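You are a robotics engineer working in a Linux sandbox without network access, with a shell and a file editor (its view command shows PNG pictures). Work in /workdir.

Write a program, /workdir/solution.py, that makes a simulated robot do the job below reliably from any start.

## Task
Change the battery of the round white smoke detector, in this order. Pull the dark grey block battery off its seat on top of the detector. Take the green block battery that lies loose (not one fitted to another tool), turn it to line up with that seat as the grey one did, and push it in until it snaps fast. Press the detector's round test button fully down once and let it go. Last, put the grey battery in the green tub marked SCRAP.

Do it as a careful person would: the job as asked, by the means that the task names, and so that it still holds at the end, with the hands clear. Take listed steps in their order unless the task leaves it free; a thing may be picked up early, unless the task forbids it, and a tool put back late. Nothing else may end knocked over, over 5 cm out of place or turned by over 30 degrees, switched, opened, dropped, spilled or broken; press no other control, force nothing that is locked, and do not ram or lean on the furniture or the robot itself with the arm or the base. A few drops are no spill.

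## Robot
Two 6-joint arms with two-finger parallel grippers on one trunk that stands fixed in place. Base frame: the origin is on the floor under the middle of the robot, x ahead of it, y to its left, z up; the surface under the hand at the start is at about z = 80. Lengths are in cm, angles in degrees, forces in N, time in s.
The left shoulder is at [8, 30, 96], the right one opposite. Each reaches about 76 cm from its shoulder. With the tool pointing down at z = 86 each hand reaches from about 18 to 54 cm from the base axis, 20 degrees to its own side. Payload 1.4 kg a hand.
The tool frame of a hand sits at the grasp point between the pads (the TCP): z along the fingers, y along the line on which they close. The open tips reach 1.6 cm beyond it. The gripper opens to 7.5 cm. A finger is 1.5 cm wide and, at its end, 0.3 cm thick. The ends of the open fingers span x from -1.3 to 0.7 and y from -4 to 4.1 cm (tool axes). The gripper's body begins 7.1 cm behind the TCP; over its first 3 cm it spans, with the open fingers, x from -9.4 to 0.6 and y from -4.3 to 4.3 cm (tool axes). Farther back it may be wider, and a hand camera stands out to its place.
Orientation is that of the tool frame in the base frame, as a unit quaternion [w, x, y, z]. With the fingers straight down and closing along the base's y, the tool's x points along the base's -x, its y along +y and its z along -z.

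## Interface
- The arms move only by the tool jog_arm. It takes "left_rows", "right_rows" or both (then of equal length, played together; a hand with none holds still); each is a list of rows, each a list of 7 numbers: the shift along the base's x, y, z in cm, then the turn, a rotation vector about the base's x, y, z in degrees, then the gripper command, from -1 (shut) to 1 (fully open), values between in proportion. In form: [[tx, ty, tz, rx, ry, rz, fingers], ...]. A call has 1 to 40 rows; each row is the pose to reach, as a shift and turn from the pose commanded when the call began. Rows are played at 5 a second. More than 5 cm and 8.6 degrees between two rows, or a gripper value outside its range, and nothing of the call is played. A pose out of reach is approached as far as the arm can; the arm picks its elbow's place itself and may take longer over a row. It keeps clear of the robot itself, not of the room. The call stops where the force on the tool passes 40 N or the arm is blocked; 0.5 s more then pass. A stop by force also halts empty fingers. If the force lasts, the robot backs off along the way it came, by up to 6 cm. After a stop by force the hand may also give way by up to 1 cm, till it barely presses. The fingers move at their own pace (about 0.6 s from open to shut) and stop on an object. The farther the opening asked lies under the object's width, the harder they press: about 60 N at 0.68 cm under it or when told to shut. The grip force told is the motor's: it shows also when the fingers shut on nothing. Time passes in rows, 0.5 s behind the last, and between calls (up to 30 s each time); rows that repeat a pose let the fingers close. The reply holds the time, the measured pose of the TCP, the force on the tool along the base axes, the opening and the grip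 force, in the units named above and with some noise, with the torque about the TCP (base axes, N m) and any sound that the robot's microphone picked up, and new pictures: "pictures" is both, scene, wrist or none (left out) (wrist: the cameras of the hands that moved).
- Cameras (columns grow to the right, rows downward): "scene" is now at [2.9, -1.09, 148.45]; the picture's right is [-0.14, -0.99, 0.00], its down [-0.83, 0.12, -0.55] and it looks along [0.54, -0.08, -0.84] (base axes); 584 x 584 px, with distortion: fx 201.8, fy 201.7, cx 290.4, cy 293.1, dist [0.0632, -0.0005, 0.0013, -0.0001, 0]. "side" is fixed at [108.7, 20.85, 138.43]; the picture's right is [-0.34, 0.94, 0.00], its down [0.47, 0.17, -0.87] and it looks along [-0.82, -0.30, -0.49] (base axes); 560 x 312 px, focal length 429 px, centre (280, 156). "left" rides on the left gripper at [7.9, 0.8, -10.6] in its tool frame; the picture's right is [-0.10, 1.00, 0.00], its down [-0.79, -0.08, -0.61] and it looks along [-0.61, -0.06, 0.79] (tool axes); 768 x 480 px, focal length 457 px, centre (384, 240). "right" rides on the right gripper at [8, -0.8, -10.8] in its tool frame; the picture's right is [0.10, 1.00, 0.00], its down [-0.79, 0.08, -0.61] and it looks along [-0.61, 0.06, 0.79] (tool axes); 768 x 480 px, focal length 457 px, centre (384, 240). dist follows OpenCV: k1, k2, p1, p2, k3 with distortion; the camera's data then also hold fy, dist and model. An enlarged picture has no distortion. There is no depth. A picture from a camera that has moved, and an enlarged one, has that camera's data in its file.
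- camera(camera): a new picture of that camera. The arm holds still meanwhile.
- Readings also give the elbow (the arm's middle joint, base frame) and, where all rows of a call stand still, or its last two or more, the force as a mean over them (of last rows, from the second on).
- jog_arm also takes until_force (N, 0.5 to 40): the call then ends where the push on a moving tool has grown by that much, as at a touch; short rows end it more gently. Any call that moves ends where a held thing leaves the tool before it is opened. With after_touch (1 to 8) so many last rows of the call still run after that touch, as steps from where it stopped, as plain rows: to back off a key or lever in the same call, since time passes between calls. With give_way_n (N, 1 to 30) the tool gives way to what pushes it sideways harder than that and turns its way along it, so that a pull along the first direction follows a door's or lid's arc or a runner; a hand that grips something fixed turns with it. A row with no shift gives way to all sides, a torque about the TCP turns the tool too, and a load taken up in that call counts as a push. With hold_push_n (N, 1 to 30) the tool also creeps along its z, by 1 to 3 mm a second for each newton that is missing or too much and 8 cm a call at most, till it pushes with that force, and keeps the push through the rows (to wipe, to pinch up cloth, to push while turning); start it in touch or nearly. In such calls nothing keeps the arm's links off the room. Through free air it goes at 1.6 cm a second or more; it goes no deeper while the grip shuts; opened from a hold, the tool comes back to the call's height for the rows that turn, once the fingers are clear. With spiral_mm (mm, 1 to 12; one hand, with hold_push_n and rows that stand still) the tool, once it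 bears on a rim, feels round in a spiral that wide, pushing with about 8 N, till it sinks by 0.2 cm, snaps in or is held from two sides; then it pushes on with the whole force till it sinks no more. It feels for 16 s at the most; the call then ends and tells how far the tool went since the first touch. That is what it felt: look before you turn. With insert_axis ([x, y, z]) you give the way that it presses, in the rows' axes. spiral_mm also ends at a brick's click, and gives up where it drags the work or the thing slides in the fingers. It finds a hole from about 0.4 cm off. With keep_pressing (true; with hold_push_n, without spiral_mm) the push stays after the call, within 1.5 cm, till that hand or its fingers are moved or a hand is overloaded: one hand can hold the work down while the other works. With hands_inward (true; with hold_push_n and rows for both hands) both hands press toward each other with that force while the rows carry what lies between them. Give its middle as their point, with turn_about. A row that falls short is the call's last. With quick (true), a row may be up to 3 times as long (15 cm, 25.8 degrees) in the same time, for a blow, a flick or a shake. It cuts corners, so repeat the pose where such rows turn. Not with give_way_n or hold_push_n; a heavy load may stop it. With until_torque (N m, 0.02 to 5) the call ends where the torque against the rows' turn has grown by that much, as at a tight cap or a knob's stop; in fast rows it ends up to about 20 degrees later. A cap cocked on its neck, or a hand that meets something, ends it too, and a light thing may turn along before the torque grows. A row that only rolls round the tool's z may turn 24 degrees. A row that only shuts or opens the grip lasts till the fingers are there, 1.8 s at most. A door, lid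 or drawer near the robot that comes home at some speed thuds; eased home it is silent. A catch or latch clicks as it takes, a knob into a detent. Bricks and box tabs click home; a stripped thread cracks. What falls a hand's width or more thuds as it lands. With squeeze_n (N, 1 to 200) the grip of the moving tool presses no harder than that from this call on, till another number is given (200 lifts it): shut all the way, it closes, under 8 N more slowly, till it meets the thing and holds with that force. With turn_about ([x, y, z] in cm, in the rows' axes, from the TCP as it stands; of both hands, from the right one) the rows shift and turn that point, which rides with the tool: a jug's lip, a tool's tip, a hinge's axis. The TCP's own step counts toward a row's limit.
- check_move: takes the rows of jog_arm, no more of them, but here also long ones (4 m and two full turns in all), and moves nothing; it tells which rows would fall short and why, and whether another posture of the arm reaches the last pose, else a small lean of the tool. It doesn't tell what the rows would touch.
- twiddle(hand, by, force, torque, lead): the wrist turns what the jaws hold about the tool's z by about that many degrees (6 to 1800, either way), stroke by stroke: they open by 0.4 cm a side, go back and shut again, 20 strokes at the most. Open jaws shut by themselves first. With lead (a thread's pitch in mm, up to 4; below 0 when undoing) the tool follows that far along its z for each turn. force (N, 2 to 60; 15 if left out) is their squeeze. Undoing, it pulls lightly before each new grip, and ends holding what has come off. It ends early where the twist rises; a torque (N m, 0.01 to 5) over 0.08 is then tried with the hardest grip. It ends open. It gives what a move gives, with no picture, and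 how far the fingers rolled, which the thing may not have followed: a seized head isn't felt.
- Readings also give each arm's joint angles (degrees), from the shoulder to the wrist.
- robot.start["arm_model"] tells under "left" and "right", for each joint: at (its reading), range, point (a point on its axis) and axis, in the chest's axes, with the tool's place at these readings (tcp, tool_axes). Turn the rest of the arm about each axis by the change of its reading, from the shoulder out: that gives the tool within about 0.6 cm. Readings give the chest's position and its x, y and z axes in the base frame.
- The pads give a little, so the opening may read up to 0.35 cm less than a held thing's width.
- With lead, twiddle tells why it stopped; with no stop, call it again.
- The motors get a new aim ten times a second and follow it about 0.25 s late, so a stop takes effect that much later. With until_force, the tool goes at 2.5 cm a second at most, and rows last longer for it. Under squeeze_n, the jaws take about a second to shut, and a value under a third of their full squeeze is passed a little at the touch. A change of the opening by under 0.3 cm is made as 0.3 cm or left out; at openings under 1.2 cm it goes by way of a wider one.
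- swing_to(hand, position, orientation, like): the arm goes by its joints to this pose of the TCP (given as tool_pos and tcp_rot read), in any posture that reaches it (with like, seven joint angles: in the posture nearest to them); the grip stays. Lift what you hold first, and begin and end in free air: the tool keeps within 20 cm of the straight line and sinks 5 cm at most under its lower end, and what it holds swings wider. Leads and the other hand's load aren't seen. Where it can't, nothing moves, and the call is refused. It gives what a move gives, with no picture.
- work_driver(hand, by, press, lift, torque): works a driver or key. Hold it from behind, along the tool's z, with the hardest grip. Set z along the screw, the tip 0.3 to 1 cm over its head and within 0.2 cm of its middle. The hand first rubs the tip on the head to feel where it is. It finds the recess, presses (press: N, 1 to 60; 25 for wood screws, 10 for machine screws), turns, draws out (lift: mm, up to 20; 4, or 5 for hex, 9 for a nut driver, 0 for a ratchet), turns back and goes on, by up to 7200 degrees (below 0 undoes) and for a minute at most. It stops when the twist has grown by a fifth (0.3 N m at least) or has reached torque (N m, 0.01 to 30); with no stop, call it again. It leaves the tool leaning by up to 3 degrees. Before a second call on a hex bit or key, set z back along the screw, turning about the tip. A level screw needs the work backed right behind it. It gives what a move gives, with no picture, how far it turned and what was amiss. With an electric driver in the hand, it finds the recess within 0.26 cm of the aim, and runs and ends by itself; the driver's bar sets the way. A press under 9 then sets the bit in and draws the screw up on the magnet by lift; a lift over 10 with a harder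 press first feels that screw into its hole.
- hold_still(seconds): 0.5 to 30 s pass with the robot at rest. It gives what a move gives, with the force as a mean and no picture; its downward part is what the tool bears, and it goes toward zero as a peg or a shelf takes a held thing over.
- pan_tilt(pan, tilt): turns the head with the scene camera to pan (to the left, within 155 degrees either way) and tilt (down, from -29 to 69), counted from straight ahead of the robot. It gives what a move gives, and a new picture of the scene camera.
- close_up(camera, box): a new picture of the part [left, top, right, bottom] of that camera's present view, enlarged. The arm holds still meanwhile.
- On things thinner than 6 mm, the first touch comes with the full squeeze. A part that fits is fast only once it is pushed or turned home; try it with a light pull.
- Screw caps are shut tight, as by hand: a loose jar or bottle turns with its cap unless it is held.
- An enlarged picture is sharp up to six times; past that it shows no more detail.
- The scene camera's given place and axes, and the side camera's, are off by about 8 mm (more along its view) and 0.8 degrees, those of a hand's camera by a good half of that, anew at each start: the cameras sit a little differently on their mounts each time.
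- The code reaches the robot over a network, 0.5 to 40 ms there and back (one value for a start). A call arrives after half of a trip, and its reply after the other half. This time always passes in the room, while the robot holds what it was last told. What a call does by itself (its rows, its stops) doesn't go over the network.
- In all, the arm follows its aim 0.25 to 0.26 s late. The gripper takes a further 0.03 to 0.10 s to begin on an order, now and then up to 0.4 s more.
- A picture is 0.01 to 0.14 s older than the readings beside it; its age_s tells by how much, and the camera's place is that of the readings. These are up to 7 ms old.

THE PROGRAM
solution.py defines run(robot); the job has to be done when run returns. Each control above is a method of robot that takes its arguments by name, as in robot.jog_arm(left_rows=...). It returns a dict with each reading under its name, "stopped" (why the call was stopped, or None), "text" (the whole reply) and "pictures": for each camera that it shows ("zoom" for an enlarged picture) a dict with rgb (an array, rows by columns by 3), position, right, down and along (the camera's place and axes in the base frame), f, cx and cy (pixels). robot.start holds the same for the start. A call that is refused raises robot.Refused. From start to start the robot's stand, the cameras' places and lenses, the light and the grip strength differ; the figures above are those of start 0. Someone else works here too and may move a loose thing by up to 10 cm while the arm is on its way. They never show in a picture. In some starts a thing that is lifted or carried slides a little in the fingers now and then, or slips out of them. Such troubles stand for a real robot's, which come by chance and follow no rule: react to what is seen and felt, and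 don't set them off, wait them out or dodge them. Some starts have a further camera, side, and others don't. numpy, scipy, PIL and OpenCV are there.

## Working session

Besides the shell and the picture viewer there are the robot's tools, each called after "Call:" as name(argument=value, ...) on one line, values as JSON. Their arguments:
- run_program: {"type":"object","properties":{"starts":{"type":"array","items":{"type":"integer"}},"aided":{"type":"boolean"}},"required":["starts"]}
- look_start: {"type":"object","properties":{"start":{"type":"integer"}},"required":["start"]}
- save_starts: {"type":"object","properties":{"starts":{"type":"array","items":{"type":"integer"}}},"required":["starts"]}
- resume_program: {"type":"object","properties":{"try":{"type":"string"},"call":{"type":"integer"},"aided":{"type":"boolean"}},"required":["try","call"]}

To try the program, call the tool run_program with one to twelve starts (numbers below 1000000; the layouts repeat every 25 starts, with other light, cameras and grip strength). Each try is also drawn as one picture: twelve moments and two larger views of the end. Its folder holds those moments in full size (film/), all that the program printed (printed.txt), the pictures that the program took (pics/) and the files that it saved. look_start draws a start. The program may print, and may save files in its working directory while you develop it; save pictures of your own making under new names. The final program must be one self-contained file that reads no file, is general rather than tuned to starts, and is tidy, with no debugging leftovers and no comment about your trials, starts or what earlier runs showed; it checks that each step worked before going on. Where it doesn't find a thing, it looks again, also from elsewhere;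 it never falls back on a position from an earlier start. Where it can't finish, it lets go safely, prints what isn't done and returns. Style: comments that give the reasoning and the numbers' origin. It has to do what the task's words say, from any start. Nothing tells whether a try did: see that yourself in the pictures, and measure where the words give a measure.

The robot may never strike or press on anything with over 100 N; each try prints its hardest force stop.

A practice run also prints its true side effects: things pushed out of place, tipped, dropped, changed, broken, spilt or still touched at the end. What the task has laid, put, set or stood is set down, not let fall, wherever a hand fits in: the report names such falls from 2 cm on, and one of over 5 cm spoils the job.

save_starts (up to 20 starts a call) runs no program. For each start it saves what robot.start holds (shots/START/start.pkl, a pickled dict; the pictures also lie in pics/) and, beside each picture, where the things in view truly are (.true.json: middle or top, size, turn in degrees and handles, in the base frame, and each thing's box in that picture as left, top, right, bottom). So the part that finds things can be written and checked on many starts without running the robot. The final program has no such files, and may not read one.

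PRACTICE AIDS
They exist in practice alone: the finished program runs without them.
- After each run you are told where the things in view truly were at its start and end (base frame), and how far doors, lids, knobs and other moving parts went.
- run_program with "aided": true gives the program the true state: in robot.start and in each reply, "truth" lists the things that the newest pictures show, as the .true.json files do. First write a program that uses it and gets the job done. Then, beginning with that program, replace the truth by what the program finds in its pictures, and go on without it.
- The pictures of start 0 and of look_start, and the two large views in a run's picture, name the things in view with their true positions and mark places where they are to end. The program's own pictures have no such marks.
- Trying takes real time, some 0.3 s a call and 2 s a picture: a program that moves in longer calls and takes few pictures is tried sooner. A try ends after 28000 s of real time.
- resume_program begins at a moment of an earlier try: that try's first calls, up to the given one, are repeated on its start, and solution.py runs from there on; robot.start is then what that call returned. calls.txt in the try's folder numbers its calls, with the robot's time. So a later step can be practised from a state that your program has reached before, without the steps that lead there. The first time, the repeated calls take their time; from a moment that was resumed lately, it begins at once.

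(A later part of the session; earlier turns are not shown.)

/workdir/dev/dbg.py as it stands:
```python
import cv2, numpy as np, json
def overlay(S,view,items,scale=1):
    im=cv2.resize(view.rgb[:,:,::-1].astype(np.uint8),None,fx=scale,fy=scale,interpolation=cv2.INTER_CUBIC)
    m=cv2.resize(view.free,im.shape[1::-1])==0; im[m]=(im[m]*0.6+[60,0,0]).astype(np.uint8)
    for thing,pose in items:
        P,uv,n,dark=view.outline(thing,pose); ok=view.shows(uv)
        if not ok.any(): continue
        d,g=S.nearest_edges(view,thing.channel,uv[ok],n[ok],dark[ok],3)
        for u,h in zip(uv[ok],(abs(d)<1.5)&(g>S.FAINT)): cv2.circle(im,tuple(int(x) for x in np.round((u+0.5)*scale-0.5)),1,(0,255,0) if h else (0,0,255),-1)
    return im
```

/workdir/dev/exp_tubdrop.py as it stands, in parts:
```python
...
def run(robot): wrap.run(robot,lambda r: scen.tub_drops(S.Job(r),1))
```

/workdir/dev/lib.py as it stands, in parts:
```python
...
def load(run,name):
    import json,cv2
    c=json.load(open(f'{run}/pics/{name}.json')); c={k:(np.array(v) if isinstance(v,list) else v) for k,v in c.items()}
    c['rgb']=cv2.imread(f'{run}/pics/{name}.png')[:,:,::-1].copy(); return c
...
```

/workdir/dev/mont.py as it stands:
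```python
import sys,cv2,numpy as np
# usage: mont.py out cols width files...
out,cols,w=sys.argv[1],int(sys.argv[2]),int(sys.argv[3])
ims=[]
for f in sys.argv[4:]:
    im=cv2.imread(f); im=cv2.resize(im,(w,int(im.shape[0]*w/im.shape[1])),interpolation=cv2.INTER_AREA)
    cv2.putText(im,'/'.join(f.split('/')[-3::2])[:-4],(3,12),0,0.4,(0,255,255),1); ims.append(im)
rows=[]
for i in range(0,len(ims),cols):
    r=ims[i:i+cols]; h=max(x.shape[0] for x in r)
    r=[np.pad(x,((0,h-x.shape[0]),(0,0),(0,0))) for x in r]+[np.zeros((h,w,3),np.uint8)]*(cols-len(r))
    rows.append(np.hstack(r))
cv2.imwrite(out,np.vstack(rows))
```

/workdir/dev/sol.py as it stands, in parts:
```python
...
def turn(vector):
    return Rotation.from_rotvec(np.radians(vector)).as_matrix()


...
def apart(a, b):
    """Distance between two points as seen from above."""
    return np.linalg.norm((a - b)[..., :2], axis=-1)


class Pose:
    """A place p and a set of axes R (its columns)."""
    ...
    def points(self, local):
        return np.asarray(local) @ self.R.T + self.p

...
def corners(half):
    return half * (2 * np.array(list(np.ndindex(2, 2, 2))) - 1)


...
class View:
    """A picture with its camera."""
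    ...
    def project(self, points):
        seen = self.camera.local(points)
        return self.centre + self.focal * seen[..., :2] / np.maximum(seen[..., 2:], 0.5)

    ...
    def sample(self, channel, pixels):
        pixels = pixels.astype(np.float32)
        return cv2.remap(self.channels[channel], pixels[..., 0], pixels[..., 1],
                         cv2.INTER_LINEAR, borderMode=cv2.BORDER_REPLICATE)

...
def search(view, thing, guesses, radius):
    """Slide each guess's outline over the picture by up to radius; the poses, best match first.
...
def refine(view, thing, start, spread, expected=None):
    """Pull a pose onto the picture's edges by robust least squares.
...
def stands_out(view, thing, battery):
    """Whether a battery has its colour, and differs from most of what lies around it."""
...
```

```bash
cd /workdir; for s in 83 84 87; do echo "== $s"; sed -n '/DROPPED/,$p' runs/063_start$s/log.txt | awk '/peer_into_tub/{p=1} /survey/{p=0} p' | grep -v -e parklag -e align -e mount -e move_aside -e ' take ' -e peer_into -e scrap_old | sed 's/  */ /g; s/ d \[[^]]*\]//; s/ err \[[^]]*\]//' | cut -c1-150 | head -48; done
```

```text
== 83
[83 t111] locate scrap tub 1.00/0.44 [ 50.51 -18.92 82.67] [-1.1 0.3 2.6] | true [52.0, -18.0, 83.5] y-90.0 t0 o029
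[83 t111] locate grey battery 1.00/1.00 [ 54.26 -26.32 81.13] [ 8.3 3.5 22.6] | true [55.5, -25.5, 81.2] y21.0 t180 o030
[83 t111] locate grey battery 1.00/1.00 [ 54.25 -26.32 81.14] [ 8.3 3.8 22.4] | true [55.5, -25.5, 81.2] y21.0 t180 o031
[83 t111] locate grey battery 1.00/1.00 [ 54.2 -26.25 81.23] [103.3 22.6 10. ] | true [55.5, -25.5, 81.2] y21.0 t180 o032
[83 t111] locate grey battery 1.00/1.00 [ 54.21 -26.25 81.23] [103.4 22.6 10.8] | true [55.5, -25.5, 81.2] y21.0 t180 o033
[83 t111] find_in_tub True [ 54.25 -26.31 81.15] [55.5, -25.5, 81.2] y21.0 t180
[85 t116] above green battery 1.00/1.00 [48.45 22.58 80.85] [0. 0. 1.1] | true [50.0, 23.0, 80.8] y0.0 t0 o034
[85 t116] oriented [48.45 22.58 80.85] [0. 0. 1.1] ['0.98*0.70', '0.72*0.70', '-', '-']
[85 t116] pry_clear ['the grey battery']
[85 t116] pry_plan y [-0.46 0.84 -0.28] z [ 0.39 -0.09 -0.92]
[87 t119] locate grey battery 0.89/0.69 [ 54.4 -26.82 81.82] [-0.7 0.4 22. ] | true [55.5, -25.5, 81.2] y21.0 t180 o035
[90 t123] settle r [0.2] [ 54.76 -26.31 91.07] F [5.9, 2.2, 0.3] w 0.0
[92 t126] settle r [0.15] [ 54.62 -26.31 84.5 ] F [-2.3, 0.1, 1.2] w 0.0
[95 t128] touch_down r [] [ 54.87 -26.32 84.41] F [0.6, 0.8, 8.2] w 0.0
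[96 t130] push r [5.0] [ 54.81 -26.2 84.38] F [-2.4, -0.4, 5.2] w 0.0
[97 t131] fingers r [5.5] [ 55.31 -26.11 85.13] err F [-0.2, -0.2, 8.3] w 5.44
[98 t133] push r [0] [ 55.38 -26.12 85.39] F [-3.0, 0.0, -1.2] w 5.47
[99 t135] fingers r [3.5] [ 55.29 -26.16 85.47] err F [4.7, 1.5, -1.0] w 3.49
[128 t172] locate scrap tub 1.00/0.44 [ 51.52 -19.51 82.71] [-1.2 0.3 2.8] | true [53.0, -18.5, 83.5] y-90.0 t0 o065
[128 t172] locate grey battery 0.97/1.00 [ 53.77 -24.07 80.89] [-7. 0.6 22.9] | true [55.1, -23.1, 81.2] y21.0 t180 o066
[128 t172] locate grey battery 0.97/1.00 [ 53.77 -24.08 80.88] [-7. 1.6 22.5] | true [55.1, -23.1, 81.2] y21.0 t180 o067
[128 t172] locate grey battery 0.95/1.00 [ 53.79 -24.02 80.99] [108.7 22.8 16.6] | true [55.1, -23.1, 81.2] y21.0 t180 o068
[128 t172] locate grey battery 0.97/1.00 [ 53.78 -24.03 80.97] [108.8 23. 15.1] | true [55.1, -23.1, 81.2] y21.0 t180 o069
[128 t172] find_in_tub True [ 53.74 -23.95 81.15] [55.1, -23.1, 81.2] y21.0 t180
[130 t177] above green battery 1.00/1.00 [48.45 22.58 80.85] [0. 0. 1.1] | true [50.0, 23.0, 80.8] y0.0 t0 o070
[130 t177] oriented [48.45 22.58 80.85] [0. 0. 1.1] ['0.99*0.70', '0.72*0.70', '-', '-']
[130 t177] pick ['right', 'the grey battery', (0, 1, 22)]
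[132 t181] locate grey battery 0.93/1.00 [ 53.57 -24.25 81.77] [ 0.1 1.7 22.9] | true [55.1, -23.1, 81.2] y21.0 t180 o071
[134 t184] settle r [0.2] [ 53.62 -24.32 89.87] F [3.4, 0.6, -0.5] w 5.98
[135 t186] settle r [0.2, 1.5] [ 53.63 -24.52 84.78] F [-0.8, 0.8, 1.2] w 5.98
[136 t186] locate grey battery 0.92/1.00 [ 53.75 -24.59 81.63] [ 0.4 1. 23.4] | true [55.1, -23.1, 81.2] y21.0 t180 o072
[136 t186] close_on ['right', 'the grey battery', (0, 1, 22)]
[138 t189] settle r [0.12] [ 53.78 -24.72 82.59] F [-7.2, -1.2, 3.7] w 5.98
[139 t190] fingers r [0.0] [ 53.9 -24.75 82.6 ] err F [-0.6, 0.4, 4.5] w 4.54
[139 t190] carry ['right', '[ 52.79 -20.6 81.15] [-0.1 -0.1 92.8]']
[140 t193] elbow right 41.6 [55.27, -23.27, 92.26] 12
[142 t197] locate scrap tub 1.00/0.45 [ 52.24 -20.06 83.96] [-0.6 0.6 3.4] | true [53.5, -18.7, 83.5] y-88.0 t0 o073
[142 t197] free_floor [ 1.7 -1.3 -0. ]
[147 t204] settle r [0.15] [ 53.65 -21.33 84.66] F [0.1, -0.4, -2.8] w 4.54
[159 t214] touch_down r [] [ 53.98 -21.11 82.26] F [3.2, 1.6, 3.9] w 4.5
[159 t214] release ['right']
[161 t217] fingers r [5.9] [ 54. -21.14 82.32] err F [0.7, 0.3, 1.6] w 5.9
[165 t222] locate scrap tub 1.00/0.58 [ 52.24 -20.14 83.29] [-0.1 0.4 4.1] | true [53.6, -18.7, 83.5] y-88.0 t0 o074
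[167 t226] >> --- OK [55.3, -19.7, 81.2] y91.0 t180
PIPES ([([49.0, -22.0, 81.2], -78.0), ([50.0, -14.7, 81.2], -88.0), ([51.9, -20.4, 81.2], -66.0), ([53.0, -14.6, 81.1], -71.0), ([56.1, -14.4, 81.2], 
[167 t226] END real 671 {'pan_tilt': 5, 'npan_tilt': 1, 'jog_arm': 481, 'njog_arm': 110, 'close_up': 108, 'nclose_up': 38, 'camera': 37, 'ncamera': 18
== 84
[87 t115] locate scrap tub 1.00/0.41 [ 52.34 -30.54 82.86] [-1.1 0. 0.8] | true [52.0, -27.9, 83.5] y-90.0 t0 o029
[87 t115] locate grey battery 1.00/1.00 [ 50.16 -22.79 81.07] [94.9 5.5 -4.9] | true [50.2, -20.2, 81.7] y0.0 t90 o030
[87 t115] locate grey battery 0.87/0.66 [ 50.38 -22.43 81.76] [-1.8 -5.9 1.1] | true [50.2, -20.2, 81.7] y0.0 t90 o031
[87 t115] locate grey battery 0.83/1.00 [ 49.22 -22.63 80.45] [ 73.3 76.5 -67.4] | true [50.2, -20.2, 81.7] y0.0 t90 o032
[87 t115] locate grey battery 0.83/1.00 [ 49.24 -22.64 80.45] [ 73.3 76. -66.9] | true [50.2, -20.2, 81.7] y0.0 t90 o033
[87 t115] find_in_tub True [ 50.17 -22.77 81.6 ] [50.2, -20.2, 81.7] y0.0 t90
[89 t120] above green battery 1.00/1.00 [50.63 11.26 80.85] [-0. 0. -0.2] | true [50.0, 13.0, 80.8] y0.0 t0 o034
[89 t120] oriented [50.63 11.26 80.85] [-0. 0. -0.2] ['0.98*0.76', '0.79*0.76', '-', '-']
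[89 t120] pry_clear ['the grey battery']
[89 t120] pry_plan y [-0.01 0.95 0.31] z [ 0.17 0.31 -0.94]
[91 t123] locate grey battery 0.54/0.89 [ 51.14 -22.81 81.58] [89.4 0.1 0.4] | true [50.2, -20.2, 81.7] y0.0 t90 o035
[91 t123] locate grey battery 0.54/0.88 [ 51.16 -22.84 81.55] [85.7 -1.2 0.9] | true [50.2, -20.2, 81.7] y0.0 t90 o036
[91 t123] locate grey battery 0.00/0.00 [ 50.7 -17.05 82.91] [-161.8 -16.6 -8.7] | true [50.2, -20.2, 81.7] y0.0 t90 o037
[91 t123] locate grey battery 0.00/0.00 [ 54. -18.1 85.67] [40.2 79.7 61.7] | true [50.2, -20.2, 81.7] y0.0 t90 o038
[91 t123] >> setback: the grey battery is not where it was
[91 t123] let_go []
[103 t137] locate scrap tub 1.00/0.38 [ 52.35 -30.52 83.54] [-0.4 0.4 0.9] | true [52.0, -27.9, 83.5] y-90.0 t0 o053
[103 t137] locate grey battery 1.00/1.00 [ 50.18 -22.69 81.17] [98.1 9. -8.9] | true [50.2, -20.2, 81.7] y0.0 t90 o054
[103 t137] locate grey battery 0.89/0.66 [ 50.39 -22.35 81.79] [ 1.6 -5.6 0.9] | true [50.2, -20.2, 81.7] y0.0 t90 o055
[103 t137] locate grey battery 0.83/1.00 [ 49.2 -22.61 80.36] [ 72.2 76.6 -68.1] | true [50.2, -20.2, 81.7] y0.0 t90 o056
[103 t137] locate grey battery 0.83/1.00 [ 49.25 -22.61 80.37] [ 72.7 75.7 -66.8] | true [50.2, -20.2, 81.7] y0.0 t90 o057
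[103 t137] find_in_tub True [ 50.19 -22.68 81.6 ] [50.2, -20.2, 81.7] y0.0 t90
[105 t142] above green battery 1.00/1.00 [50.63 11.26 80.85] [-0. 0. -0.2] | true [50.0, 13.0, 80.8] y0.0 t0 o058
[105 t142] oriented [50.63 11.26 80.85] [-0. 0. -0.2] ['0.98*0.75', '0.79*0.75', '-', '-']
[105 t142] pry_clear ['the grey battery']
[105 t142] pry_plan y [-0.44 0.86 0.28] z [ 0.15 0.38 -0.91]
[107 t145] locate grey battery 0.57/0.89 [ 51.26 -22.66 81.68] [89.6 -0.6 0.5] | true [50.2, -20.2, 81.7] y0.0 t90 o059
[107 t145] locate grey battery 0.57/0.89 [ 51.27 -22.66 81.65] [88.2 -2.3 0.7] | true [50.2, -20.2, 81.7] y0.0 t90 o060
[107 t145] locate grey battery 0.41/0.67 [ 50.1 -22.89 81.78] [179.8 -2.3 5.2] | true [50.2, -20.2, 81.7] y0.0 t90 o061
[107 t145] locate grey battery 0.00/0.00 [ 50.06 -16.15 84.85] [63.3 73.3 66. ] | true [50.2, -20.2, 81.7] y0.0 t90 o062
[107 t145] >> setback: the grey battery is not where it was
[107 t145] let_go []
[119 t158] locate scrap tub 1.00/0.40 [ 52.39 -30.56 83.55] [0.1 0.4 0.9] | true [52.0, -27.9, 83.5] y-90.0 t0 o077
[119 t158] locate grey battery 1.00/1.00 [ 50.31 -22.74 81.7 ] [95.4 3.9 -4.1] | true [50.2, -20.2, 81.7] y0.0 t90 o078
[119 t158] locate grey battery 0.89/0.66 [ 50.36 -22.42 81.8 ] [-0.6 6.7 -0.3] | true [50.2, -20.2, 81.7] y0.0 t90 o079
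[119 t158] locate grey battery 0.83/1.00 [ 49.25 -22.7 80.44] [ 71.7 75.4 -69.7] | true [50.2, -20.2, 81.7] y0.0 t90 o080
[119 t158] locate grey battery 0.83/1.00 [ 49.3 -22.69 80.44] [ 72.4 74.7 -68.2] | true [50.2, -20.2, 81.7] y0.0 t90 o081
[119 t158] find_in_tub True [ 50.31 -22.75 81.6 ] [50.2, -20.2, 81.7] y0.0 t90
[121 t163] above green battery 1.00/1.00 [50.63 11.26 80.85] [-0. 0. -0.2] | true [50.0, 13.0, 80.8] y0.0 t0 o082
[121 t163] oriented [50.63 11.26 80.85] [-0. 0. -0.2] ['0.98*0.75', '0.79*0.75', '-', '-']
[121 t163] pry_clear ['the grey battery']
[121 t163] pry_plan y [0.41 0.87 0.28] z [ 0.15 0.24 -0.96]
[123 t166] locate grey battery 0.90/0.75 [ 51.05 -22.9 81.26] [90.2 0.1 0.3] | true [50.2, -20.2, 81.7] y0.0 t90 o083
[124 t168] settle r [0.2] [ 51.21 -23.52 92.1 ] F [-3.4, -1.4, 0.0] w 0.0
[127 t172] settle r [0.15] [ 51.07 -23.48 85.47] F [-3.8, -0.3, 0.5] w 0.0
[131 t176] touch_down r [] [ 51.24 -23.6 84.6 ] F [-0.1, -0.2, 4.5] w 0.0
[132 t177] push r [5.0] [ 51.21 -23.63 84.56] F [2.4, 0.4, 5.7] w 0.0
[133 t178] fingers r [5.5] [ 51.24 -23.63 84.24] err F [2.1, 0.5, 4.1] w 5.52
== 87
[82 t111] locate scrap tub 1.00/0.32 [ 52.8 -16.95 83.66] [0.5 0.1 0.5] | true [52.0, -18.0, 83.5] y-90.0 t0 o028
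[82 t111] locate grey battery 1.00/0.59 [51.11 -8.14 81.87] [89. 1.6 1.4] | true [50.4, -9.2, 81.7] y1.0 t90 o029
[82 t111] locate grey battery 1.00/0.50 [51.06 -7.7 81.76] [-1.3 7.4 1.8] | true [50.4, -9.2, 81.7] y1.0 t90 o030
[82 t111] locate grey battery 1.00/0.59 [51.11 -8.13 81.87] [89.6 1.9 1.2] | true [50.4, -9.2, 81.7] y1.0 t90 o031
[82 t111] locate grey battery 1.00/0.50 [51.05 -7.69 81.77] [-0.8 7.6 1.9] | true [50.4, -9.2, 81.7] y1.0 t90 o032
[82 t111] find_in_tub True [51.12 -8.14 81.6 ] [50.4, -9.2, 81.7] y1.0 t90
[84 t116] above green battery 1.00/1.00 [50.35 24.05 80.85] [0. 0. 0.9] | true [50.0, 23.0, 80.8] y0.0 t0 o033
[84 t116] oriented [50.35 24.05 80.85] [0. 0. 0.9] ['0.99*0.74', '0.73*0.74', '-', '-']
[84 t116] pry_clear ['the grey battery']
[84 t116] pry_plan y [-0.01 0.95 0.31] z [ 0.17 0.31 -0.94]
[86 t121] locate grey battery 0.50/0.75 [51.06 -8. 81.48] [89.9 1.7 1.6] | true [50.4, -9.2, 81.7] y1.0 t90 o034
[86 t121] locate grey battery 0.50/0.75 [51.08 -8. 81.45] [89.2 3.1 1.1] | true [50.4, -9.2, 81.7] y1.0 t90 o035
[86 t121] locate grey battery 0.52/0.77 [51.24 -8.31 81.61] [-178.2 -2.5 -1.7] | true [50.4, -9.2, 81.7] y1.0 t90 o036
[86 t121] locate grey battery 0.00/0.00 [51.6 -3.53 84.19] [54.5 32.7 69.7] | true [50.4, -9.2, 81.7] y1.0 t90 o037
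[86 t121] >> setback: the grey battery is not where it was
[86 t121] let_go []
[98 t136] locate scrap tub 1.00/0.33 [ 52.77 -16.93 83.52] [0.1 0.1 0.5] | true [52.0, -18.0, 83.5] y-90.0 t0 o050
[98 t136] locate grey battery 1.00/0.59 [51.11 -8.11 81.84] [89.8 1.5 2. ] | true [50.4, -9.2, 81.7] y1.0 t90 o051
[98 t136] locate grey battery 1.00/0.50 [51.05 -7.68 81.76] [-1. 6.8 2.1] | true [50.4, -9.2, 81.7] y1.0 t90 o052
[98 t136] locate grey battery 1.00/0.50 [51.05 -7.67 81.78] [-0.1 7. 2.2] | true [50.4, -9.2, 81.7] y1.0 t90 o053
[98 t136] locate grey battery 1.00/0.59 [51.1 -8.11 81.83] [89.9 2.1 1.4] | true [50.4, -9.2, 81.7] y1.0 t90 o054
[98 t136] find_in_tub True [51.11 -8.11 81.6 ] [50.4, -9.2, 81.7] y1.0 t90
[100 t141] above green battery 1.00/1.00 [50.35 24.05 80.85] [0. 0. 0.9] | true [50.0, 23.0, 80.8] y0.0 t0 o055
[100 t141] oriented [50.35 24.05 80.85] [0. 0. 0.9] ['0.99*0.75', '0.73*0.75', '-', '-']
[100 t141] pry_clear ['the grey battery']
[100 t141] pry_plan y [-0.01 0.95 0.31] z [ 0.42 0.28 -0.86]
[103 t146] settle r [0.2] [50.85 -8.69 91.99] F [-3.8, -1.3, -1.1] w 0.0
[104 t149] settle r [0.15] [50.89 -8.59 85.35] F [0.9, -0.9, 2.3] w 0.0
[107 t152] touch_down r [] [50.96 -8.59 84.52] F [2.1, 0.1, 5.6] w 0.0
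[108 t153] push r [5.0] [50.95 -8.66 84.43] F [-0.9, -1.1, 5.2] w 0.0
[109 t155] fingers r [5.5] [50.01 -9.17 83.12] err F [0.0, -0.3, 0.5] w 5.46
[110 t156] push r [0] [49.96 -9.16 83.16] F [-1.3, -1.1, -1.1] w 5.46
[111 t157] fingers r [3.5] [49.95 -9.12 83.18] err F [-2.4, -1.9, -1.1] w 3.55
```

```bash
cd /workdir; for s in 84 87; do echo "== $s"; sed -n '/DROPPED/,$p' runs/063_start$s/log.txt | grep -e pry_plan -e find_in_tub -e 'locate scrap' -e '>>' -e 'fingers r .5' -e touch_down -e FAILED -e ' pick ' | sed 's/  */ /g; s/ d \[[^]]*\]//; s/ err \[[^]]*\]//; s/locate scrap tub.*| true/tub/' | cut -c1-120 | tail -n +10 | head -40; done;  python3 dev/mont.py view/a.jpg 3 520 runs/063_start84/o030.jpg runs/063_start84/o035.jpg runs/063_start84/o083.jpg runs/063_start87/o029.jpg runs/063_start87/o034.jpg runs/063_start83/o035.jpg
```

```text
== 84
[119 t158] tub [52.0, -27.9, 83.5] y-90.0 t0 o077
[119 t158] find_in_tub True [ 50.31 -22.75 81.6 ] [50.2, -20.2, 81.7] y0.0 t90
[121 t163] pry_plan y [0.41 0.87 0.28] z [ 0.15 0.24 -0.96]
[131 t176] touch_down r [] [ 51.24 -23.6 84.6 ] F [-0.1, -0.2, 4.5] w 0.0
[133 t178] fingers r [5.5] [ 51.24 -23.63 84.24] err F [2.1, 0.5, 4.1] w 5.52
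[148 t195] tub [52.0, -27.0, 83.5] y-91.0 t0 o098
[148 t195] find_in_tub True [ 50.37 -21.65 81.6 ] [50.2, -19.2, 81.7] y-1.0 t90
[150 t199] pry_plan y [-0.42 0.86 0.28] z [-0. 0.31 -0.95]
[159 t221] FAILED settle r [ 50.69 -21.92 91.16] F [7.0, 1.3, 1.4]
[159 t221] >> setback: the right hand does not get to its place
[171 t235] tub [52.0, -27.0, 83.5] y-91.0 t0 o118
[171 t235] find_in_tub True [ 50.28 -21.64 81.6 ] [50.2, -19.2, 81.7] y-1.0 t90
[173 t240] pry_plan y [-0. 0.95 0.31] z [-0. 0.31 -0.95]
[173 t240] >> setback: the right arm does not reach that far
[184 t250] tub [52.0, -27.0, 83.5] y-91.0 t0 o136
[184 t250] find_in_tub True [ 50.39 -21.6 81.6 ] [50.2, -19.2, 81.7] y-1.0 t90
[186 t255] pry_plan y [-0.01 0.95 0.31] z [ 0.42 0.28 -0.86]
[196 t267] touch_down r [] [ 50.31 -21.78 84.96] F [0.8, -0.7, 5.4] w 0.0
[198 t270] fingers r [5.5] [ 49.69 -22.18 84.6 ] err F [-0.8, -0.6, 4.4] w 5.48
[213 t286] tub [52.2, -25.7, 83.5] y-91.0 t0 o155
[213 t286] find_in_tub True [ 50.76 -21.48 81.6 ] [50.6, -19.0, 81.9] y-1.0 t48
[215 t290] pry_plan y [0.43 0.86 0.28] z [ 0.38 0.11 -0.92]
[231 t308] >> setback: the right hand finds nothing to rest on
[244 t321] tub [52.2, -25.7, 83.5] y-91.0 t0 o175
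[244 t321] find_in_tub True [ 50.66 -20.71 81.6 ] [50.6, -17.9, 81.7] y-1.0 t90
[246 t326] pry_plan y [0.01 0.95 0.31] z [ 0.18 0.3 -0.94]
[248 t329] >> setback: the grey battery is not where it was
[260 t342] tub [52.2, -25.7, 83.5] y-91.0 t0 o198
[260 t342] find_in_tub True [ 50.68 -20.3 81.6 ] [50.6, -17.9, 81.7] y-1.0 t90
[262 t347] pry_plan y [-0.42 0.86 0.28] z [ 0.16 0.37 -0.91]
[264 t350] >> setback: the grey battery is not where it was
[276 t364] tub [52.2, -25.7, 83.5] y-91.0 t0 o221
[276 t364] find_in_tub True [ 50.72 -20.26 81.6 ] [50.6, -17.9, 81.7] y-1.0 t90
[278 t369] pry_plan y [0.43 0.86 0.28] z [ 0.16 0.23 -0.96]
[290 t384] touch_down r [] [ 51.34 -21.06 84.59] F [-0.1, -0.3, 4.8] w 0.0
[292 t387] fingers r [5.5] [ 51.14 -21.16 84.14] err F [-1.1, -0.4, 4.1] w 5.44
[307 t404] tub [52.1, -24.9, 83.5] y-91.0 t0 o244
[307 t404] find_in_tub True [ 50.63 -19.44 81.6 ] [50.5, -17.0, 81.7] y-1.0 t90
[309 t409] pry_plan y [0.43 0.86 0.28] z [ 0.38 0.11 -0.92]
[321 t424] touch_down r [] [ 51.68 -20.11 84.89] F [-1.5, 0.5, 7.0] w 0.0
== 87
[109 t155] fingers r [5.5] [50.01 -9.17 83.12] err F [0.0, -0.3, 0.5] w 5.46
[120 t162] pick ['right', 'the grey battery', (1, 1, 22)]
[125 t178] >> setback: the grey battery is not where it was
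[133 t182] pick ['right', 'the grey battery', (2, -1, 22)]
[138 t197] >> setback: the grey battery is not where it was
[145 t202] pick ['right', 'the grey battery', (2, -1, 30)]
[150 t214] >> setback: the grey battery is not where it was
[157 t219] pick ['right', 'the grey battery', (2, -1, 10)]
[162 t230] >> setback: the grey battery is not where it was
[169 t235] pick ['right', 'the grey battery', (2, -1, 40)]
[174 t248] >> setback: the grey battery is not where it was
[181 t253] pick ['right', 'the grey battery', (2, -1, 0)]
[186 t264] >> setback: the grey battery is not where it was
[193 t269] pick ['right', 'the grey battery', (2, -1, -15)]
[198 t280] >> setback: the grey battery lies otherwise than expected
[198 t280] >> GAVE UP
```

View /workdir/view/a.jpg

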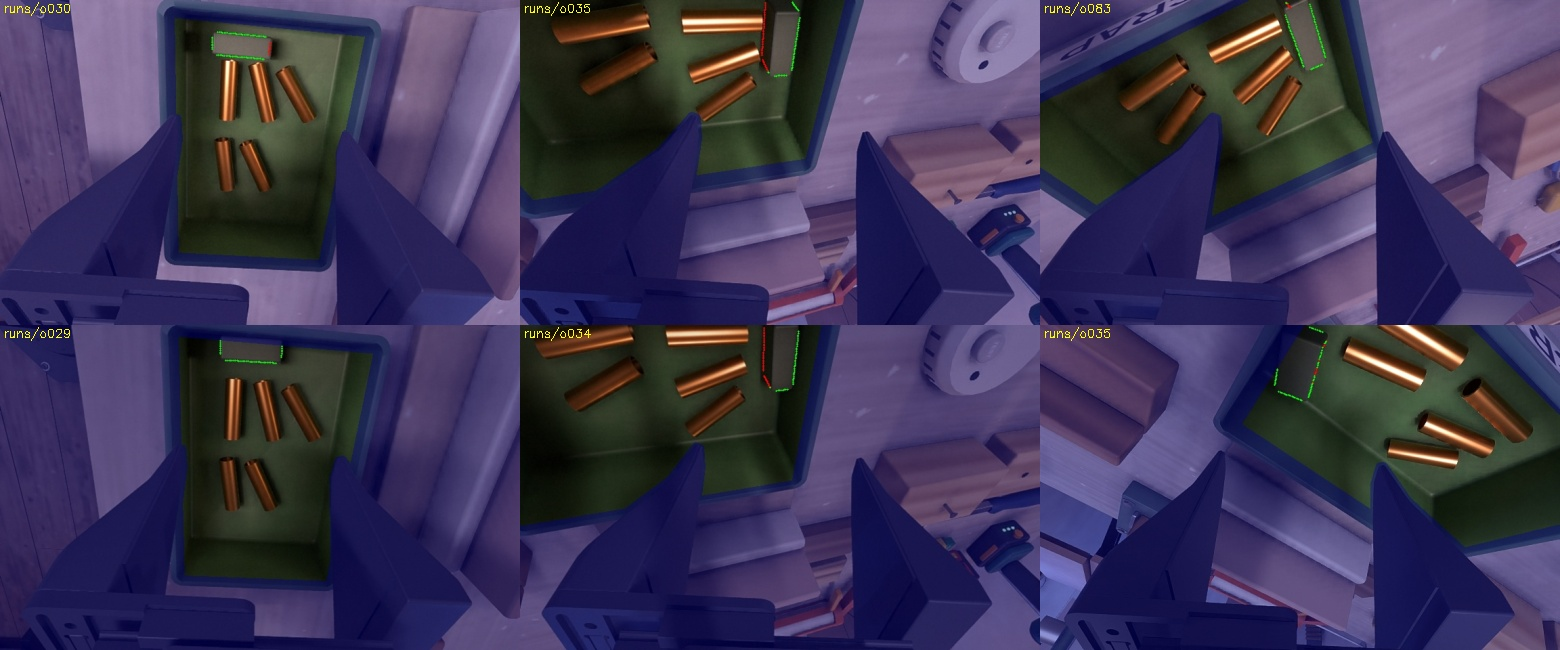

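```bash
cd /workdir; grep -l "slipped out" runs/*/printed.txt | while read f; do d=$(dirname $f); echo "$d: $(grep -c 'slipped out' $f) $(grep 'slipped out' $f | sed 's/setback: the //; s/ battery slipped out of the / /; s/ hand//' | tr '\n' ';')"; done
```

```text
runs/022_start10: 1 grey left;
runs/023_start10: 1 grey right;
runs/034_start10: 1 grey left;
runs/050_start38: 1 grey right;
runs/054_start55: 1 green left;
runs/054_start57: 1 green left;
runs/059_start61: 3 grey left;green left;green left;
```

```bash
cd /workdir; grep -e 'above grey' runs/063_start87/log.txt | awk '{split($5,a,"/"); if (a[1]>0.8) print}' | sed 's/  */ /g' | cut -c1-150 | head -8;  grep -e 'above grey' runs/062_start86/log.txt | sed 's/  */ /g' | cut -c1-150 | sed -n 1,10p; grep -n -B6 'slipped' runs/050_start38/log.txt | cut -c1-150; grep -A8 slipped runs/050_start38/log.txt | grep 'above grey' | cut -c1-150
```

```text
[9 t8] above grey battery 0.99/1.00 [50.61 13. 83.85] [ 0. -0. 0.7] | true [50.0, 12.0, 83.9] y0.0 t0 o003
[55 t74] above grey battery 1.00/1.00 [45.33 0.93 80.85] [ 0. 0. -0.] | true [44.7, 0.1, 80.8] y-1.0 t0 o011
[75 t100] above grey battery 0.29/1.00 [47.59 5.33 81.3 ] [ 87.9 -22.9 -22.9] | true [50.4, -9.2, 81.7] y1.0 t90 o018
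[76 t100] above grey battery 0.78/1.00 [ 29.85 -12.81 82.3 ] [ 14. 89.2 -14. ] | true [50.4, -9.2, 81.7] y1.0 t90 o020
[77 t100] above grey battery 0.83/1.00 [ 29.74 -17.89 82.3 ] [ 2.5 90. -2.5] | true [50.4, -9.2, 81.7] y1.0 t90 o022
[78 t100] above grey battery 0.73/1.00 [ 29.83 -12.79 82.3 ] [ 13.9 89.2 -13.9] | true [50.4, -9.2, 81.7] y1.0 t90 o024
[79 t100] above grey battery 0.52/1.00 [68.99 23.05 80.85] [0. 0. 1.4] | true [50.4, -9.2, 81.7] y1.0 t90 o025
[80 t100] above grey battery 0.75/1.00 [ 29.57 -27.48 82.3 ] [ 2.5 90. -2.5] | true [50.4, -9.2, 81.7] y1.0 t90 o027
[9 t8] above grey battery 0.98/1.00 [47.93 7.33 83.85] [ 0. -0. -0.] | true [50.0, 7.0, 83.9] y0.0 t0 o003
[56 t75] above grey battery 1.00/1.00 [43.35 -4.23 80.85] [ 0. 0. -0.7] | true [45.4, -4.6, 80.8] y-1.0 t0 o011
[77 t100] above grey battery 0.32/1.00 [47.6 -0.72 82.3 ] [ 62.8 73.2 -62.8] | true [56.7, -30.1, 81.2] y81.0 t0 o018
[78 t100] above grey battery 0.62/1.00 [68.86 16.81 80.85] [ 0. 0. -0.6] | true [56.7, -30.1, 81.2] y81.0 t0 o020
[79 t100] above grey battery 0.75/1.00 [ 27.62 -15.88 82.3 ] [ 9.3 89.6 -9.3] | true [56.7, -30.1, 81.2] y81.0 t0 o022
[80 t100] above grey battery 0.77/1.00 [ 26.86 -32.89 82.3 ] [-0.3 90. 0.3] | true [56.7, -30.1, 81.2] y81.0 t0 o024
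[81 t100] above grey battery 0.77/1.00 [ 26.99 -20.64 82.3 ] [-13.2 89.3 13.2] | true [56.7, -30.1, 81.2] y81.0 t0 o026
[82 t100] above grey battery 0.86/1.00 [68.83 16.79 80.85] [ 0. 0. -1.3] | true [56.7, -30.1, 81.2] y81.0 t0 o028
[95 t129] above grey battery 0.75/1.00 [69.01 16.85 80.85] [-0. 0. -0.1] | true [56.7, -30.1, 81.2] y81.0 t0 o038
[96 t129] above grey battery 0.75/1.00 [68.99 16.83 80.85] [-0. 0. -0.1] | true [56.7, -30.1, 81.2] y81.0 t0 o040
142-[199 t342]   locate grey battery 1.00/1.00 [44.63 -8.1  80.91] [ 1.  -0.8 13.8] d [ 0.1 -0.1  0.   1.1 -0.6  0.1] | true [44.9, -10.0, 80.8] y15.0
143-[199 t342] close_on ['right', 'the grey battery', (0, -1, 10)]
144-[205 t349]    settle r [0.12] [44.5  -8.34 81.83] err [-0.17 -0.07 -0.27 -0.02 -0.06  3.28] F [-1.6, -0.2, 2.0] w 5.99
145-[206 t350]    fingers r [0.0] [44.63 -8.36 81.81] err  F [-5.3, -3.0, 1.0] w 4.52
146-[206 t350] carry ['right', '[47.96 -5.76 80.85] [0. 0. 0.]']
147-[208 t354] STOPPED stopped in row 5 (right hand): the held thing left the tool; the commanded pose is now the measured one
148:[208 t354] >> setback: the grey battery slipped out of the right hand
[214 t360]   above grey battery 1.00/1.00 [46.23 -7.3  80.85] [ 0.   0.  14.5] | true [46.2, -8.9, 80.8] y15.0 t0 o050
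```

```bash
cd /workdir; awk '/fingers r .3.5/{p=1} p' runs/063_start87/log.txt | sed 's/  */ /g; s/ err \[[^]]*\]//; s/ d \[[^]]*\]//' | grep -v -e parklag -e mount -e oriented -e 'above \(green\|smoke\)' | cut -c1-150 | head -24; python3 dev/mont.py view/a.jpg 3 520 runs/062_start86/o028.jpg $(awk '/fingers r .3.5/{p=1} p' runs/063_start87/log.txt | grep 'above grey' | head -2 | awk '{print "runs/063_start87/" $NF ".jpg"}')
```

```text
[111 t157] fingers r [3.5] [49.95 -9.12 83.18] err F [-2.4, -1.9, -1.1] w 3.55
[111 t157] survey []
[116 t162] above scrap tub 1.00/1.00 [ 52.91 -15.53 83.5 ] [ 0. -0. 0.5] | true [51.9, -16.3, 83.5] y-90.0 t0 o057
[117 t162] above grey battery 0.00/0.00 [51.73 -6.27 81.15] [0. 0. 0.8] | true [50.4, -9.1, 81.9] y3.0 t42 o058
[118 t162] locate grey battery 0.80/1.00 [ 29.8 -12.79 82.43] [ 12.8 83.3 -14.2] | true [50.4, -9.1, 81.9] y3.0 t42 o059
[118 t162] above grey battery 0.80/1.00 [ 29.85 -12.81 82.3 ] [ 13.7 89.2 -13.7] | true [50.4, -9.1, 81.9] y3.0 t42 o060
[119 t162] locate grey battery 0.85/1.00 [ 30.86 -18.67 79.5 ] [-0.7 83.1 -5.2] | true [50.4, -9.1, 81.9] y3.0 t42 o061
[119 t162] above grey battery 0.85/1.00 [ 29.75 -17.92 82.3 ] [ 2.3 90. -2.3] | true [50.4, -9.1, 81.9] y3.0 t42 o062
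[120 t162] pick ['right', 'the grey battery', (1, 1, 22)]
[122 t172] locate smoke detector 0.90/0.97 [50.61 11.06 79.76] [-0.5 -0.2 0.6] | true [50.1, 10.1, 81.5] y0.0 t0 o064
[122 t172] align right [0.58 0.98 0.12] [-1.5 -2.3 2.4]
[125 t178] locate grey battery 0.00/0.00 [ 32.31 -21.23 87.43] [ -1.7 75.7 -12.3] | true [50.4, -9.1, 81.9] y3.0 t42 o065
[125 t178] locate grey battery 0.55/1.00 [ 27.91 -19.27 80.87] [14.4 62.1 3.3] | true [50.4, -9.1, 81.9] y3.0 t42 o066
[125 t178] locate grey battery 0.00/0.00 [ 33.16 -14.46 85.79] [ 57.7 55. -59.1] | true [50.4, -9.1, 81.9] y3.0 t42 o067
[125 t178] locate grey battery 0.47/0.83 [ 27.57 -20.16 80.23] [ -28.7 -166.1 3.7] | true [50.4, -9.1, 81.9] y3.0 t42 o068
[125 t178] >> setback: the grey battery is not where it was
[125 t178] let_go []
[125 t178] survey []
[130 t182] above scrap tub 1.00/1.00 [ 52.91 -15.53 83.5 ] [ 0. -0. 0.5] | true [51.9, -16.3, 83.5] y-90.0 t0 o070
[131 t182] locate grey battery 0.84/1.00 [ 30.84 -18.65 79.3 ] [ 1.1 86.5 -3.5] | true [50.4, -9.1, 81.9] y3.0 t42 o071
[131 t182] above grey battery 0.84/1.00 [ 29.65 -17.85 82.3 ] [ 2.3 90. -2.3] | true [50.4, -9.1, 81.9] y3.0 t42 o072
[132 t182] locate grey battery 0.87/1.00 [ 29.02 -12.45 82.95] [ 69.3 69.7 -68.4] | true [50.4, -9.1, 81.9] y3.0 t42 o073
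[132 t182] above grey battery 0.87/1.00 [ 29.27 -12.57 82.3 ] [ 68.9 69.6 -68.9] | true [50.4, -9.1, 81.9] y3.0 t42 o074
[133 t182] scrap_old []
```

View /workdir/view/a.jpg

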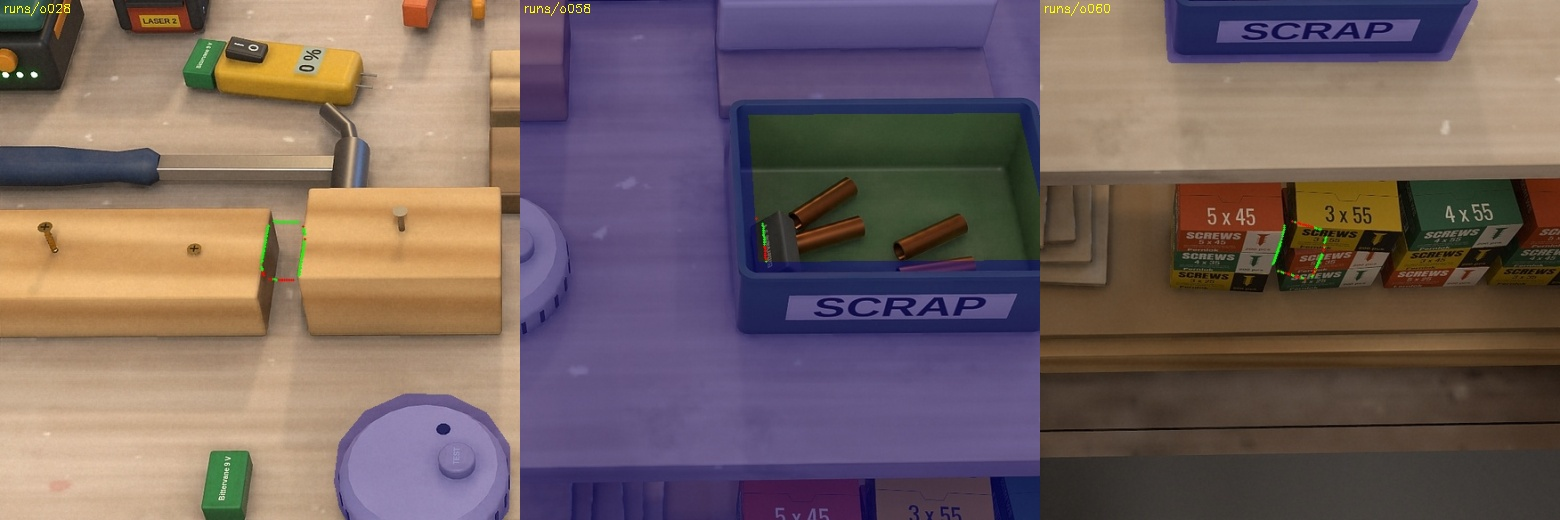

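```bash
cd /workdir/dev; ls ../runs/063_start87/pics | head -8; cat ../runs/063_start87/pics/$(ls ../runs/063_start87/pics | grep json | sed -n 3p) | head -c 500; grep -n "def " lib.py dbg.py | head
```

```text
000_left.json
000_left.png
000_right.json
000_right.png
000_scene.json
000_scene.png
000_side.json
000_side.png
{"position": [3.69, -0.12, 149.3], "right": [-0.0147, -0.9999, 0.0], "down": [-0.7739, 0.0114, -0.6332], "along": [0.6331, -0.0093, -0.774], "f": 230.5, "cx": 290.4, "cy": 293.1, "fy": 230.4, "dist": [0.0632, -0.0005, 0.0013, -0.0001, 0], "model": "radial", "age_s": 0.026}lib.py:5:def ori(yaw,pitch,roll=0):
lib.py:7:def q2R(q): return Rot.from_quat([q[1],q[2],q[3],q[0]]).as_matrix()
lib.py:8:def rv(R): return np.degrees(Rot.from_matrix(R).as_rotvec())
lib.py:10:    def __init__(s,robot,grip=None):
lib.py:12:    def pose(s,h): return np.array(s.last[h+'_tool_pos']),q2R(s.last[h+'_tcp_rot'])
lib.py:13:    def show(s,h,tag=''):
lib.py:17:    def jog(s,h,rows,tag='',**kw):
lib.py:19:    def rel(s,h,d,w=(0,0,0),grip=None,step=2.5,astep=6,hold=0,**kw):
lib.py:25:    def goto(s,h,p,R=None,**kw):
lib.py:28:def load(run,name):
```

```bash
cd /workdir/dev; sed -n 28,36p lib.py; ls ../runs/063_start87/pics | grep png | sed -n 5,30p | tr '\n' ' '; sed -n 1,12p ../runs/063_start87/calls.txt | cut -c1-120; grep 'above' ../runs/063_start87/log.txt | head -5 | cut -c1-100
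```

```text
def load(run,name):
    import json,cv2
    c=json.load(open(f'{run}/pics/{name}.json')); c={k:(np.array(v) if isinstance(v,list) else v) for k,v in c.items()}
    c['rgb']=cv2.imread(f'{run}/pics/{name}.png')[:,:,::-1].copy(); return c
def proj(c,P):
    d=np.atleast_2d(P)-c['position']; z=d@c['along']
    return np.c_[c['cx']+c['f']*(d@c['right'])/z,c['cy']+c['f']*(d@c['down'])/z]
def back(c,uv,z):
    uv=np.atleast_2d(uv)
001_scene.png 007_zoom.png 008_zoom.png 009_zoom.png 010_zoom.png 011_zoom.png 015_right.png 018_right.png 027_left.png 031_left.png 064_zoom.png 065_zoom.png 066_zoom.png 067_zoom.png 069_zoom.png 072_right.png 075_right.png 077_right.png 088_scene.png 089_zoom.png 090_zoom.png 091_zoom.png 092_zoom.png 093_zoom.png 094_zoom.png 095_zoom.png 1 1.4 s pan_tilt
2 2.4 s jog_arm
3 4.4 s jog_arm
4 5.5 s jog_arm
5 7.5 s jog_arm
6 7.5 s close_up
7 8.4 s close_up
8 10.2 s close_up
9 10.4 s close_up
10 12.7 s close_up
11 17.7 s jog_arm
12 17.8 s camera
[7 t8]   above smoke detector 0.89/1.00 [50.57 10.95 80.  ] [ 0.  -0.   0.8] | true [50.0, 10.0, 81.
[8 t8]   above scrap tub 1.00/1.00 [ 53.02 -17.23  83.5 ] [0.  0.  0.9] | true [52.0, -18.0, 83.5] y
[9 t8]   above grey battery 0.99/1.00 [50.61 13.   83.85] [ 0.  -0.   0.7] | true [50.0, 12.0, 83.9]
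[10 t8]   above green battery 1.00/1.00 [50.35 24.04 80.85] [0. 0. 1.] | true [50.0, 23.0, 80.8] y0.
[53 t74]   above smoke detector 0.96/1.00 [50.65 11.05 80.  ] [ 0.  -0.   0.5] | true [50.1, 10.1, 8
```

```bash
cd /workdir/dev; cat > t20.py <<'E'
"""features of true and false grey fits in head close-ups"""
import sys,glob,re,json,os; sys.path.insert(0,'.')
import numpy as np, sol as S
from lib import load
from multiprocessing import Pool
num=lambda s: np.array([float(x) for x in re.findall(r'-?\d+\.?\d*(?:e-?\d+)?',s)])
def one(run):
    out=[]; cams=[]
    for f in sorted(glob.glob(run+'/pics/*_zoom.json')):
        c=json.load(open(f))
        if c['position'][2]>135: cams.append((os.path.basename(f)[:-5],c))
    seen=[]
    for l in open(run+'/log.txt'):
        m=re.search(r'above grey battery (\S+)/(\S+) \[(.*?)\] \[(.*?)\] \| true \[(.*?)\]',l)
        if not m or float(m[1])<.75 or float(m[2])<.5: continue
        p=S.Pose(num(m[3]),S.turn(num(m[4]))); t=num(m[5])
        if any(np.linalg.norm(p.p-q)<.7 for q in seen): continue
        seen.append(p.p); bestf=None
        for n,c in cams:
            d=p.p-c['position']; z=d@c['along']; u=np.array([d@c['right'],d@c['down']])*c['f']/z
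            if np.abs(u).max()>110 or c['f']/z<10: continue
            v=S.View.of(load(run,n)); f=S.refine(v,S.OLD,p,(1,1,1,3,3,3))
            if bestf is None or f.share>bestf[0].share: bestf=f,v
        if not bestf or bestf[0].share<.6: continue
        v=bestf[1]; px=v.project(p.points(S.corners(.55*S.BATTERY)))
        col=v.sample('colour',px[None])[0]
        out.append((S.apart(p.p,t)<4.5,float(m[1]),np.median(col),np.percentile(col,75),S.stands_out(v,S.OLD,p),run[-11:],p.p.round(0),t[2]))
    return out
if __name__=='__main__':
    runs=[r for r in sorted(glob.glob('../runs/0[4-6]*')) if os.path.exists(r+'/log.txt') and os.path.exists(r+'/pics')]
    with Pool() as p: R=sum(p.map(one,runs),[])
    T=[r for r in R if r[0]]; F=[r for r in R if not r[0]]
    print(len(runs),len(T),len(F))
    for k,n in ((1,'share'),(2,'col50'),(3,'col75')): print(n,'true',np.percentile([r[k] for r in T],[0,1,5,50,95,99,100]).round(2),'false',np.percentile([r[k] for r in F],[0,5,25,50,100]).round(2))
    for r in sorted(T,key=lambda r:-r[2])[:6]: print(r)
    print()
    for r in sorted([r for r in F if r[4]],key=lambda r:r[2])[:25]: print(r)
E
time python3 t20.py 2>&1 | sed 's/np.float[0-9]*//g; s/np.//g; s/\(\.[0-9][0-9]\)[0-9]*/\1/g'
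```

```text
86 56 1
share true [0.89 0.89 0.94 1.   1.   1.   1.  ] false [1. 1. 1. 1. 1.]
col50 true [-0.    0.01  0.02  0.08  0.14  0.15  0.15] false [0.5 0.5 0.5 0.5 0.5]
col75 true [0.   0.01 0.03 0.09 0.15 0.16 0.17] false [0.5 0.5 0.5 0.5 0.5]
(True_, 1.0, (0.15), (0.16), True_, '059_start61', array([53.,  6., 84.]), (83.8))
(True_, 1.0, (0.15), (0.16), True_, '061_start90', array([51.,  6., 84.]), (83.9))
(True_, 1.0, (0.14), (0.14), True_, '062_start88', array([51.,  2., 84.]), (83.9))
(True_, 1.0, (0.13), (0.14), True_, '/053_start1', array([49.,  1., 84.]), (83.9))
(True_, 1.0, (0.13), (0.14), True_, '054_start55', array([49.,  2., 84.]), (83.9))
(True_, 1.0, (0.13), (0.14), True_, '043_start40', array([48.,  6., 84.]), (83.9))

real	0m38.243s
user	1m0.241s
sys	0m3.751s
```

```bash
cd /workdir/dev; sed -i 's/np.abs(u).max()>110 or c\[.f.\]\/z<10/np.abs(u).max()>230 or c["f"]\/z<9/; s/bestf\[0\].share<.6/bestf[0].share<.5/; s/0\[4-6\]\*/06[23]*/' t20.py; python3 t20.py 2>&1 | sed 's/np.float[0-9]*//g; s/np.//g; s/\(\.[0-9][0-9]\)[0-9]*/\1/g'; ls ../runs/062_start86/pics/*zoom.png | wc -l; grep -c close_up ../runs/062_start86/calls.txt; df -h /workdir | tail -1
```

```text
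12 26 1
share true [0.77 0.8  0.92 1.   1.   1.   1.  ] false [0.81 0.81 0.81 0.81 0.81]
col50 true [0.03 0.03 0.03 0.08 0.12 0.14 0.15] false [0.5 0.5 0.5 0.5 0.5]
col75 true [0.03 0.03 0.04 0.09 0.14 0.15 0.15] false [0.5 0.5 0.5 0.5 0.5]
(True_, 1.0, (0.14), (0.14), True_, '062_start88', array([51.,  2., 84.]), (83.9))
(True_, 1.0, (0.11), (0.13), True_, '062_start82', array([50.,  6., 84.]), (83.9))
(True_, 0.99, (0.11), (0.11), True_, '063_start87', array([51., 13., 84.]), (83.9))
(True_, 0.98, (0.10), (0.13), True_, '062_start87', array([51., 13., 84.]), (83.9))
(True_, 1.0, (0.10), (0.11), True_, '062_start88', array([ 43., -10.,  81.]), (80.8))
(True_, 1.0, (0.10), (0.10), True_, '063_start87', array([45.,  1., 81.]), (80.8))

110
110
/dev/vda        252G  5.8G   76G   8% /
```

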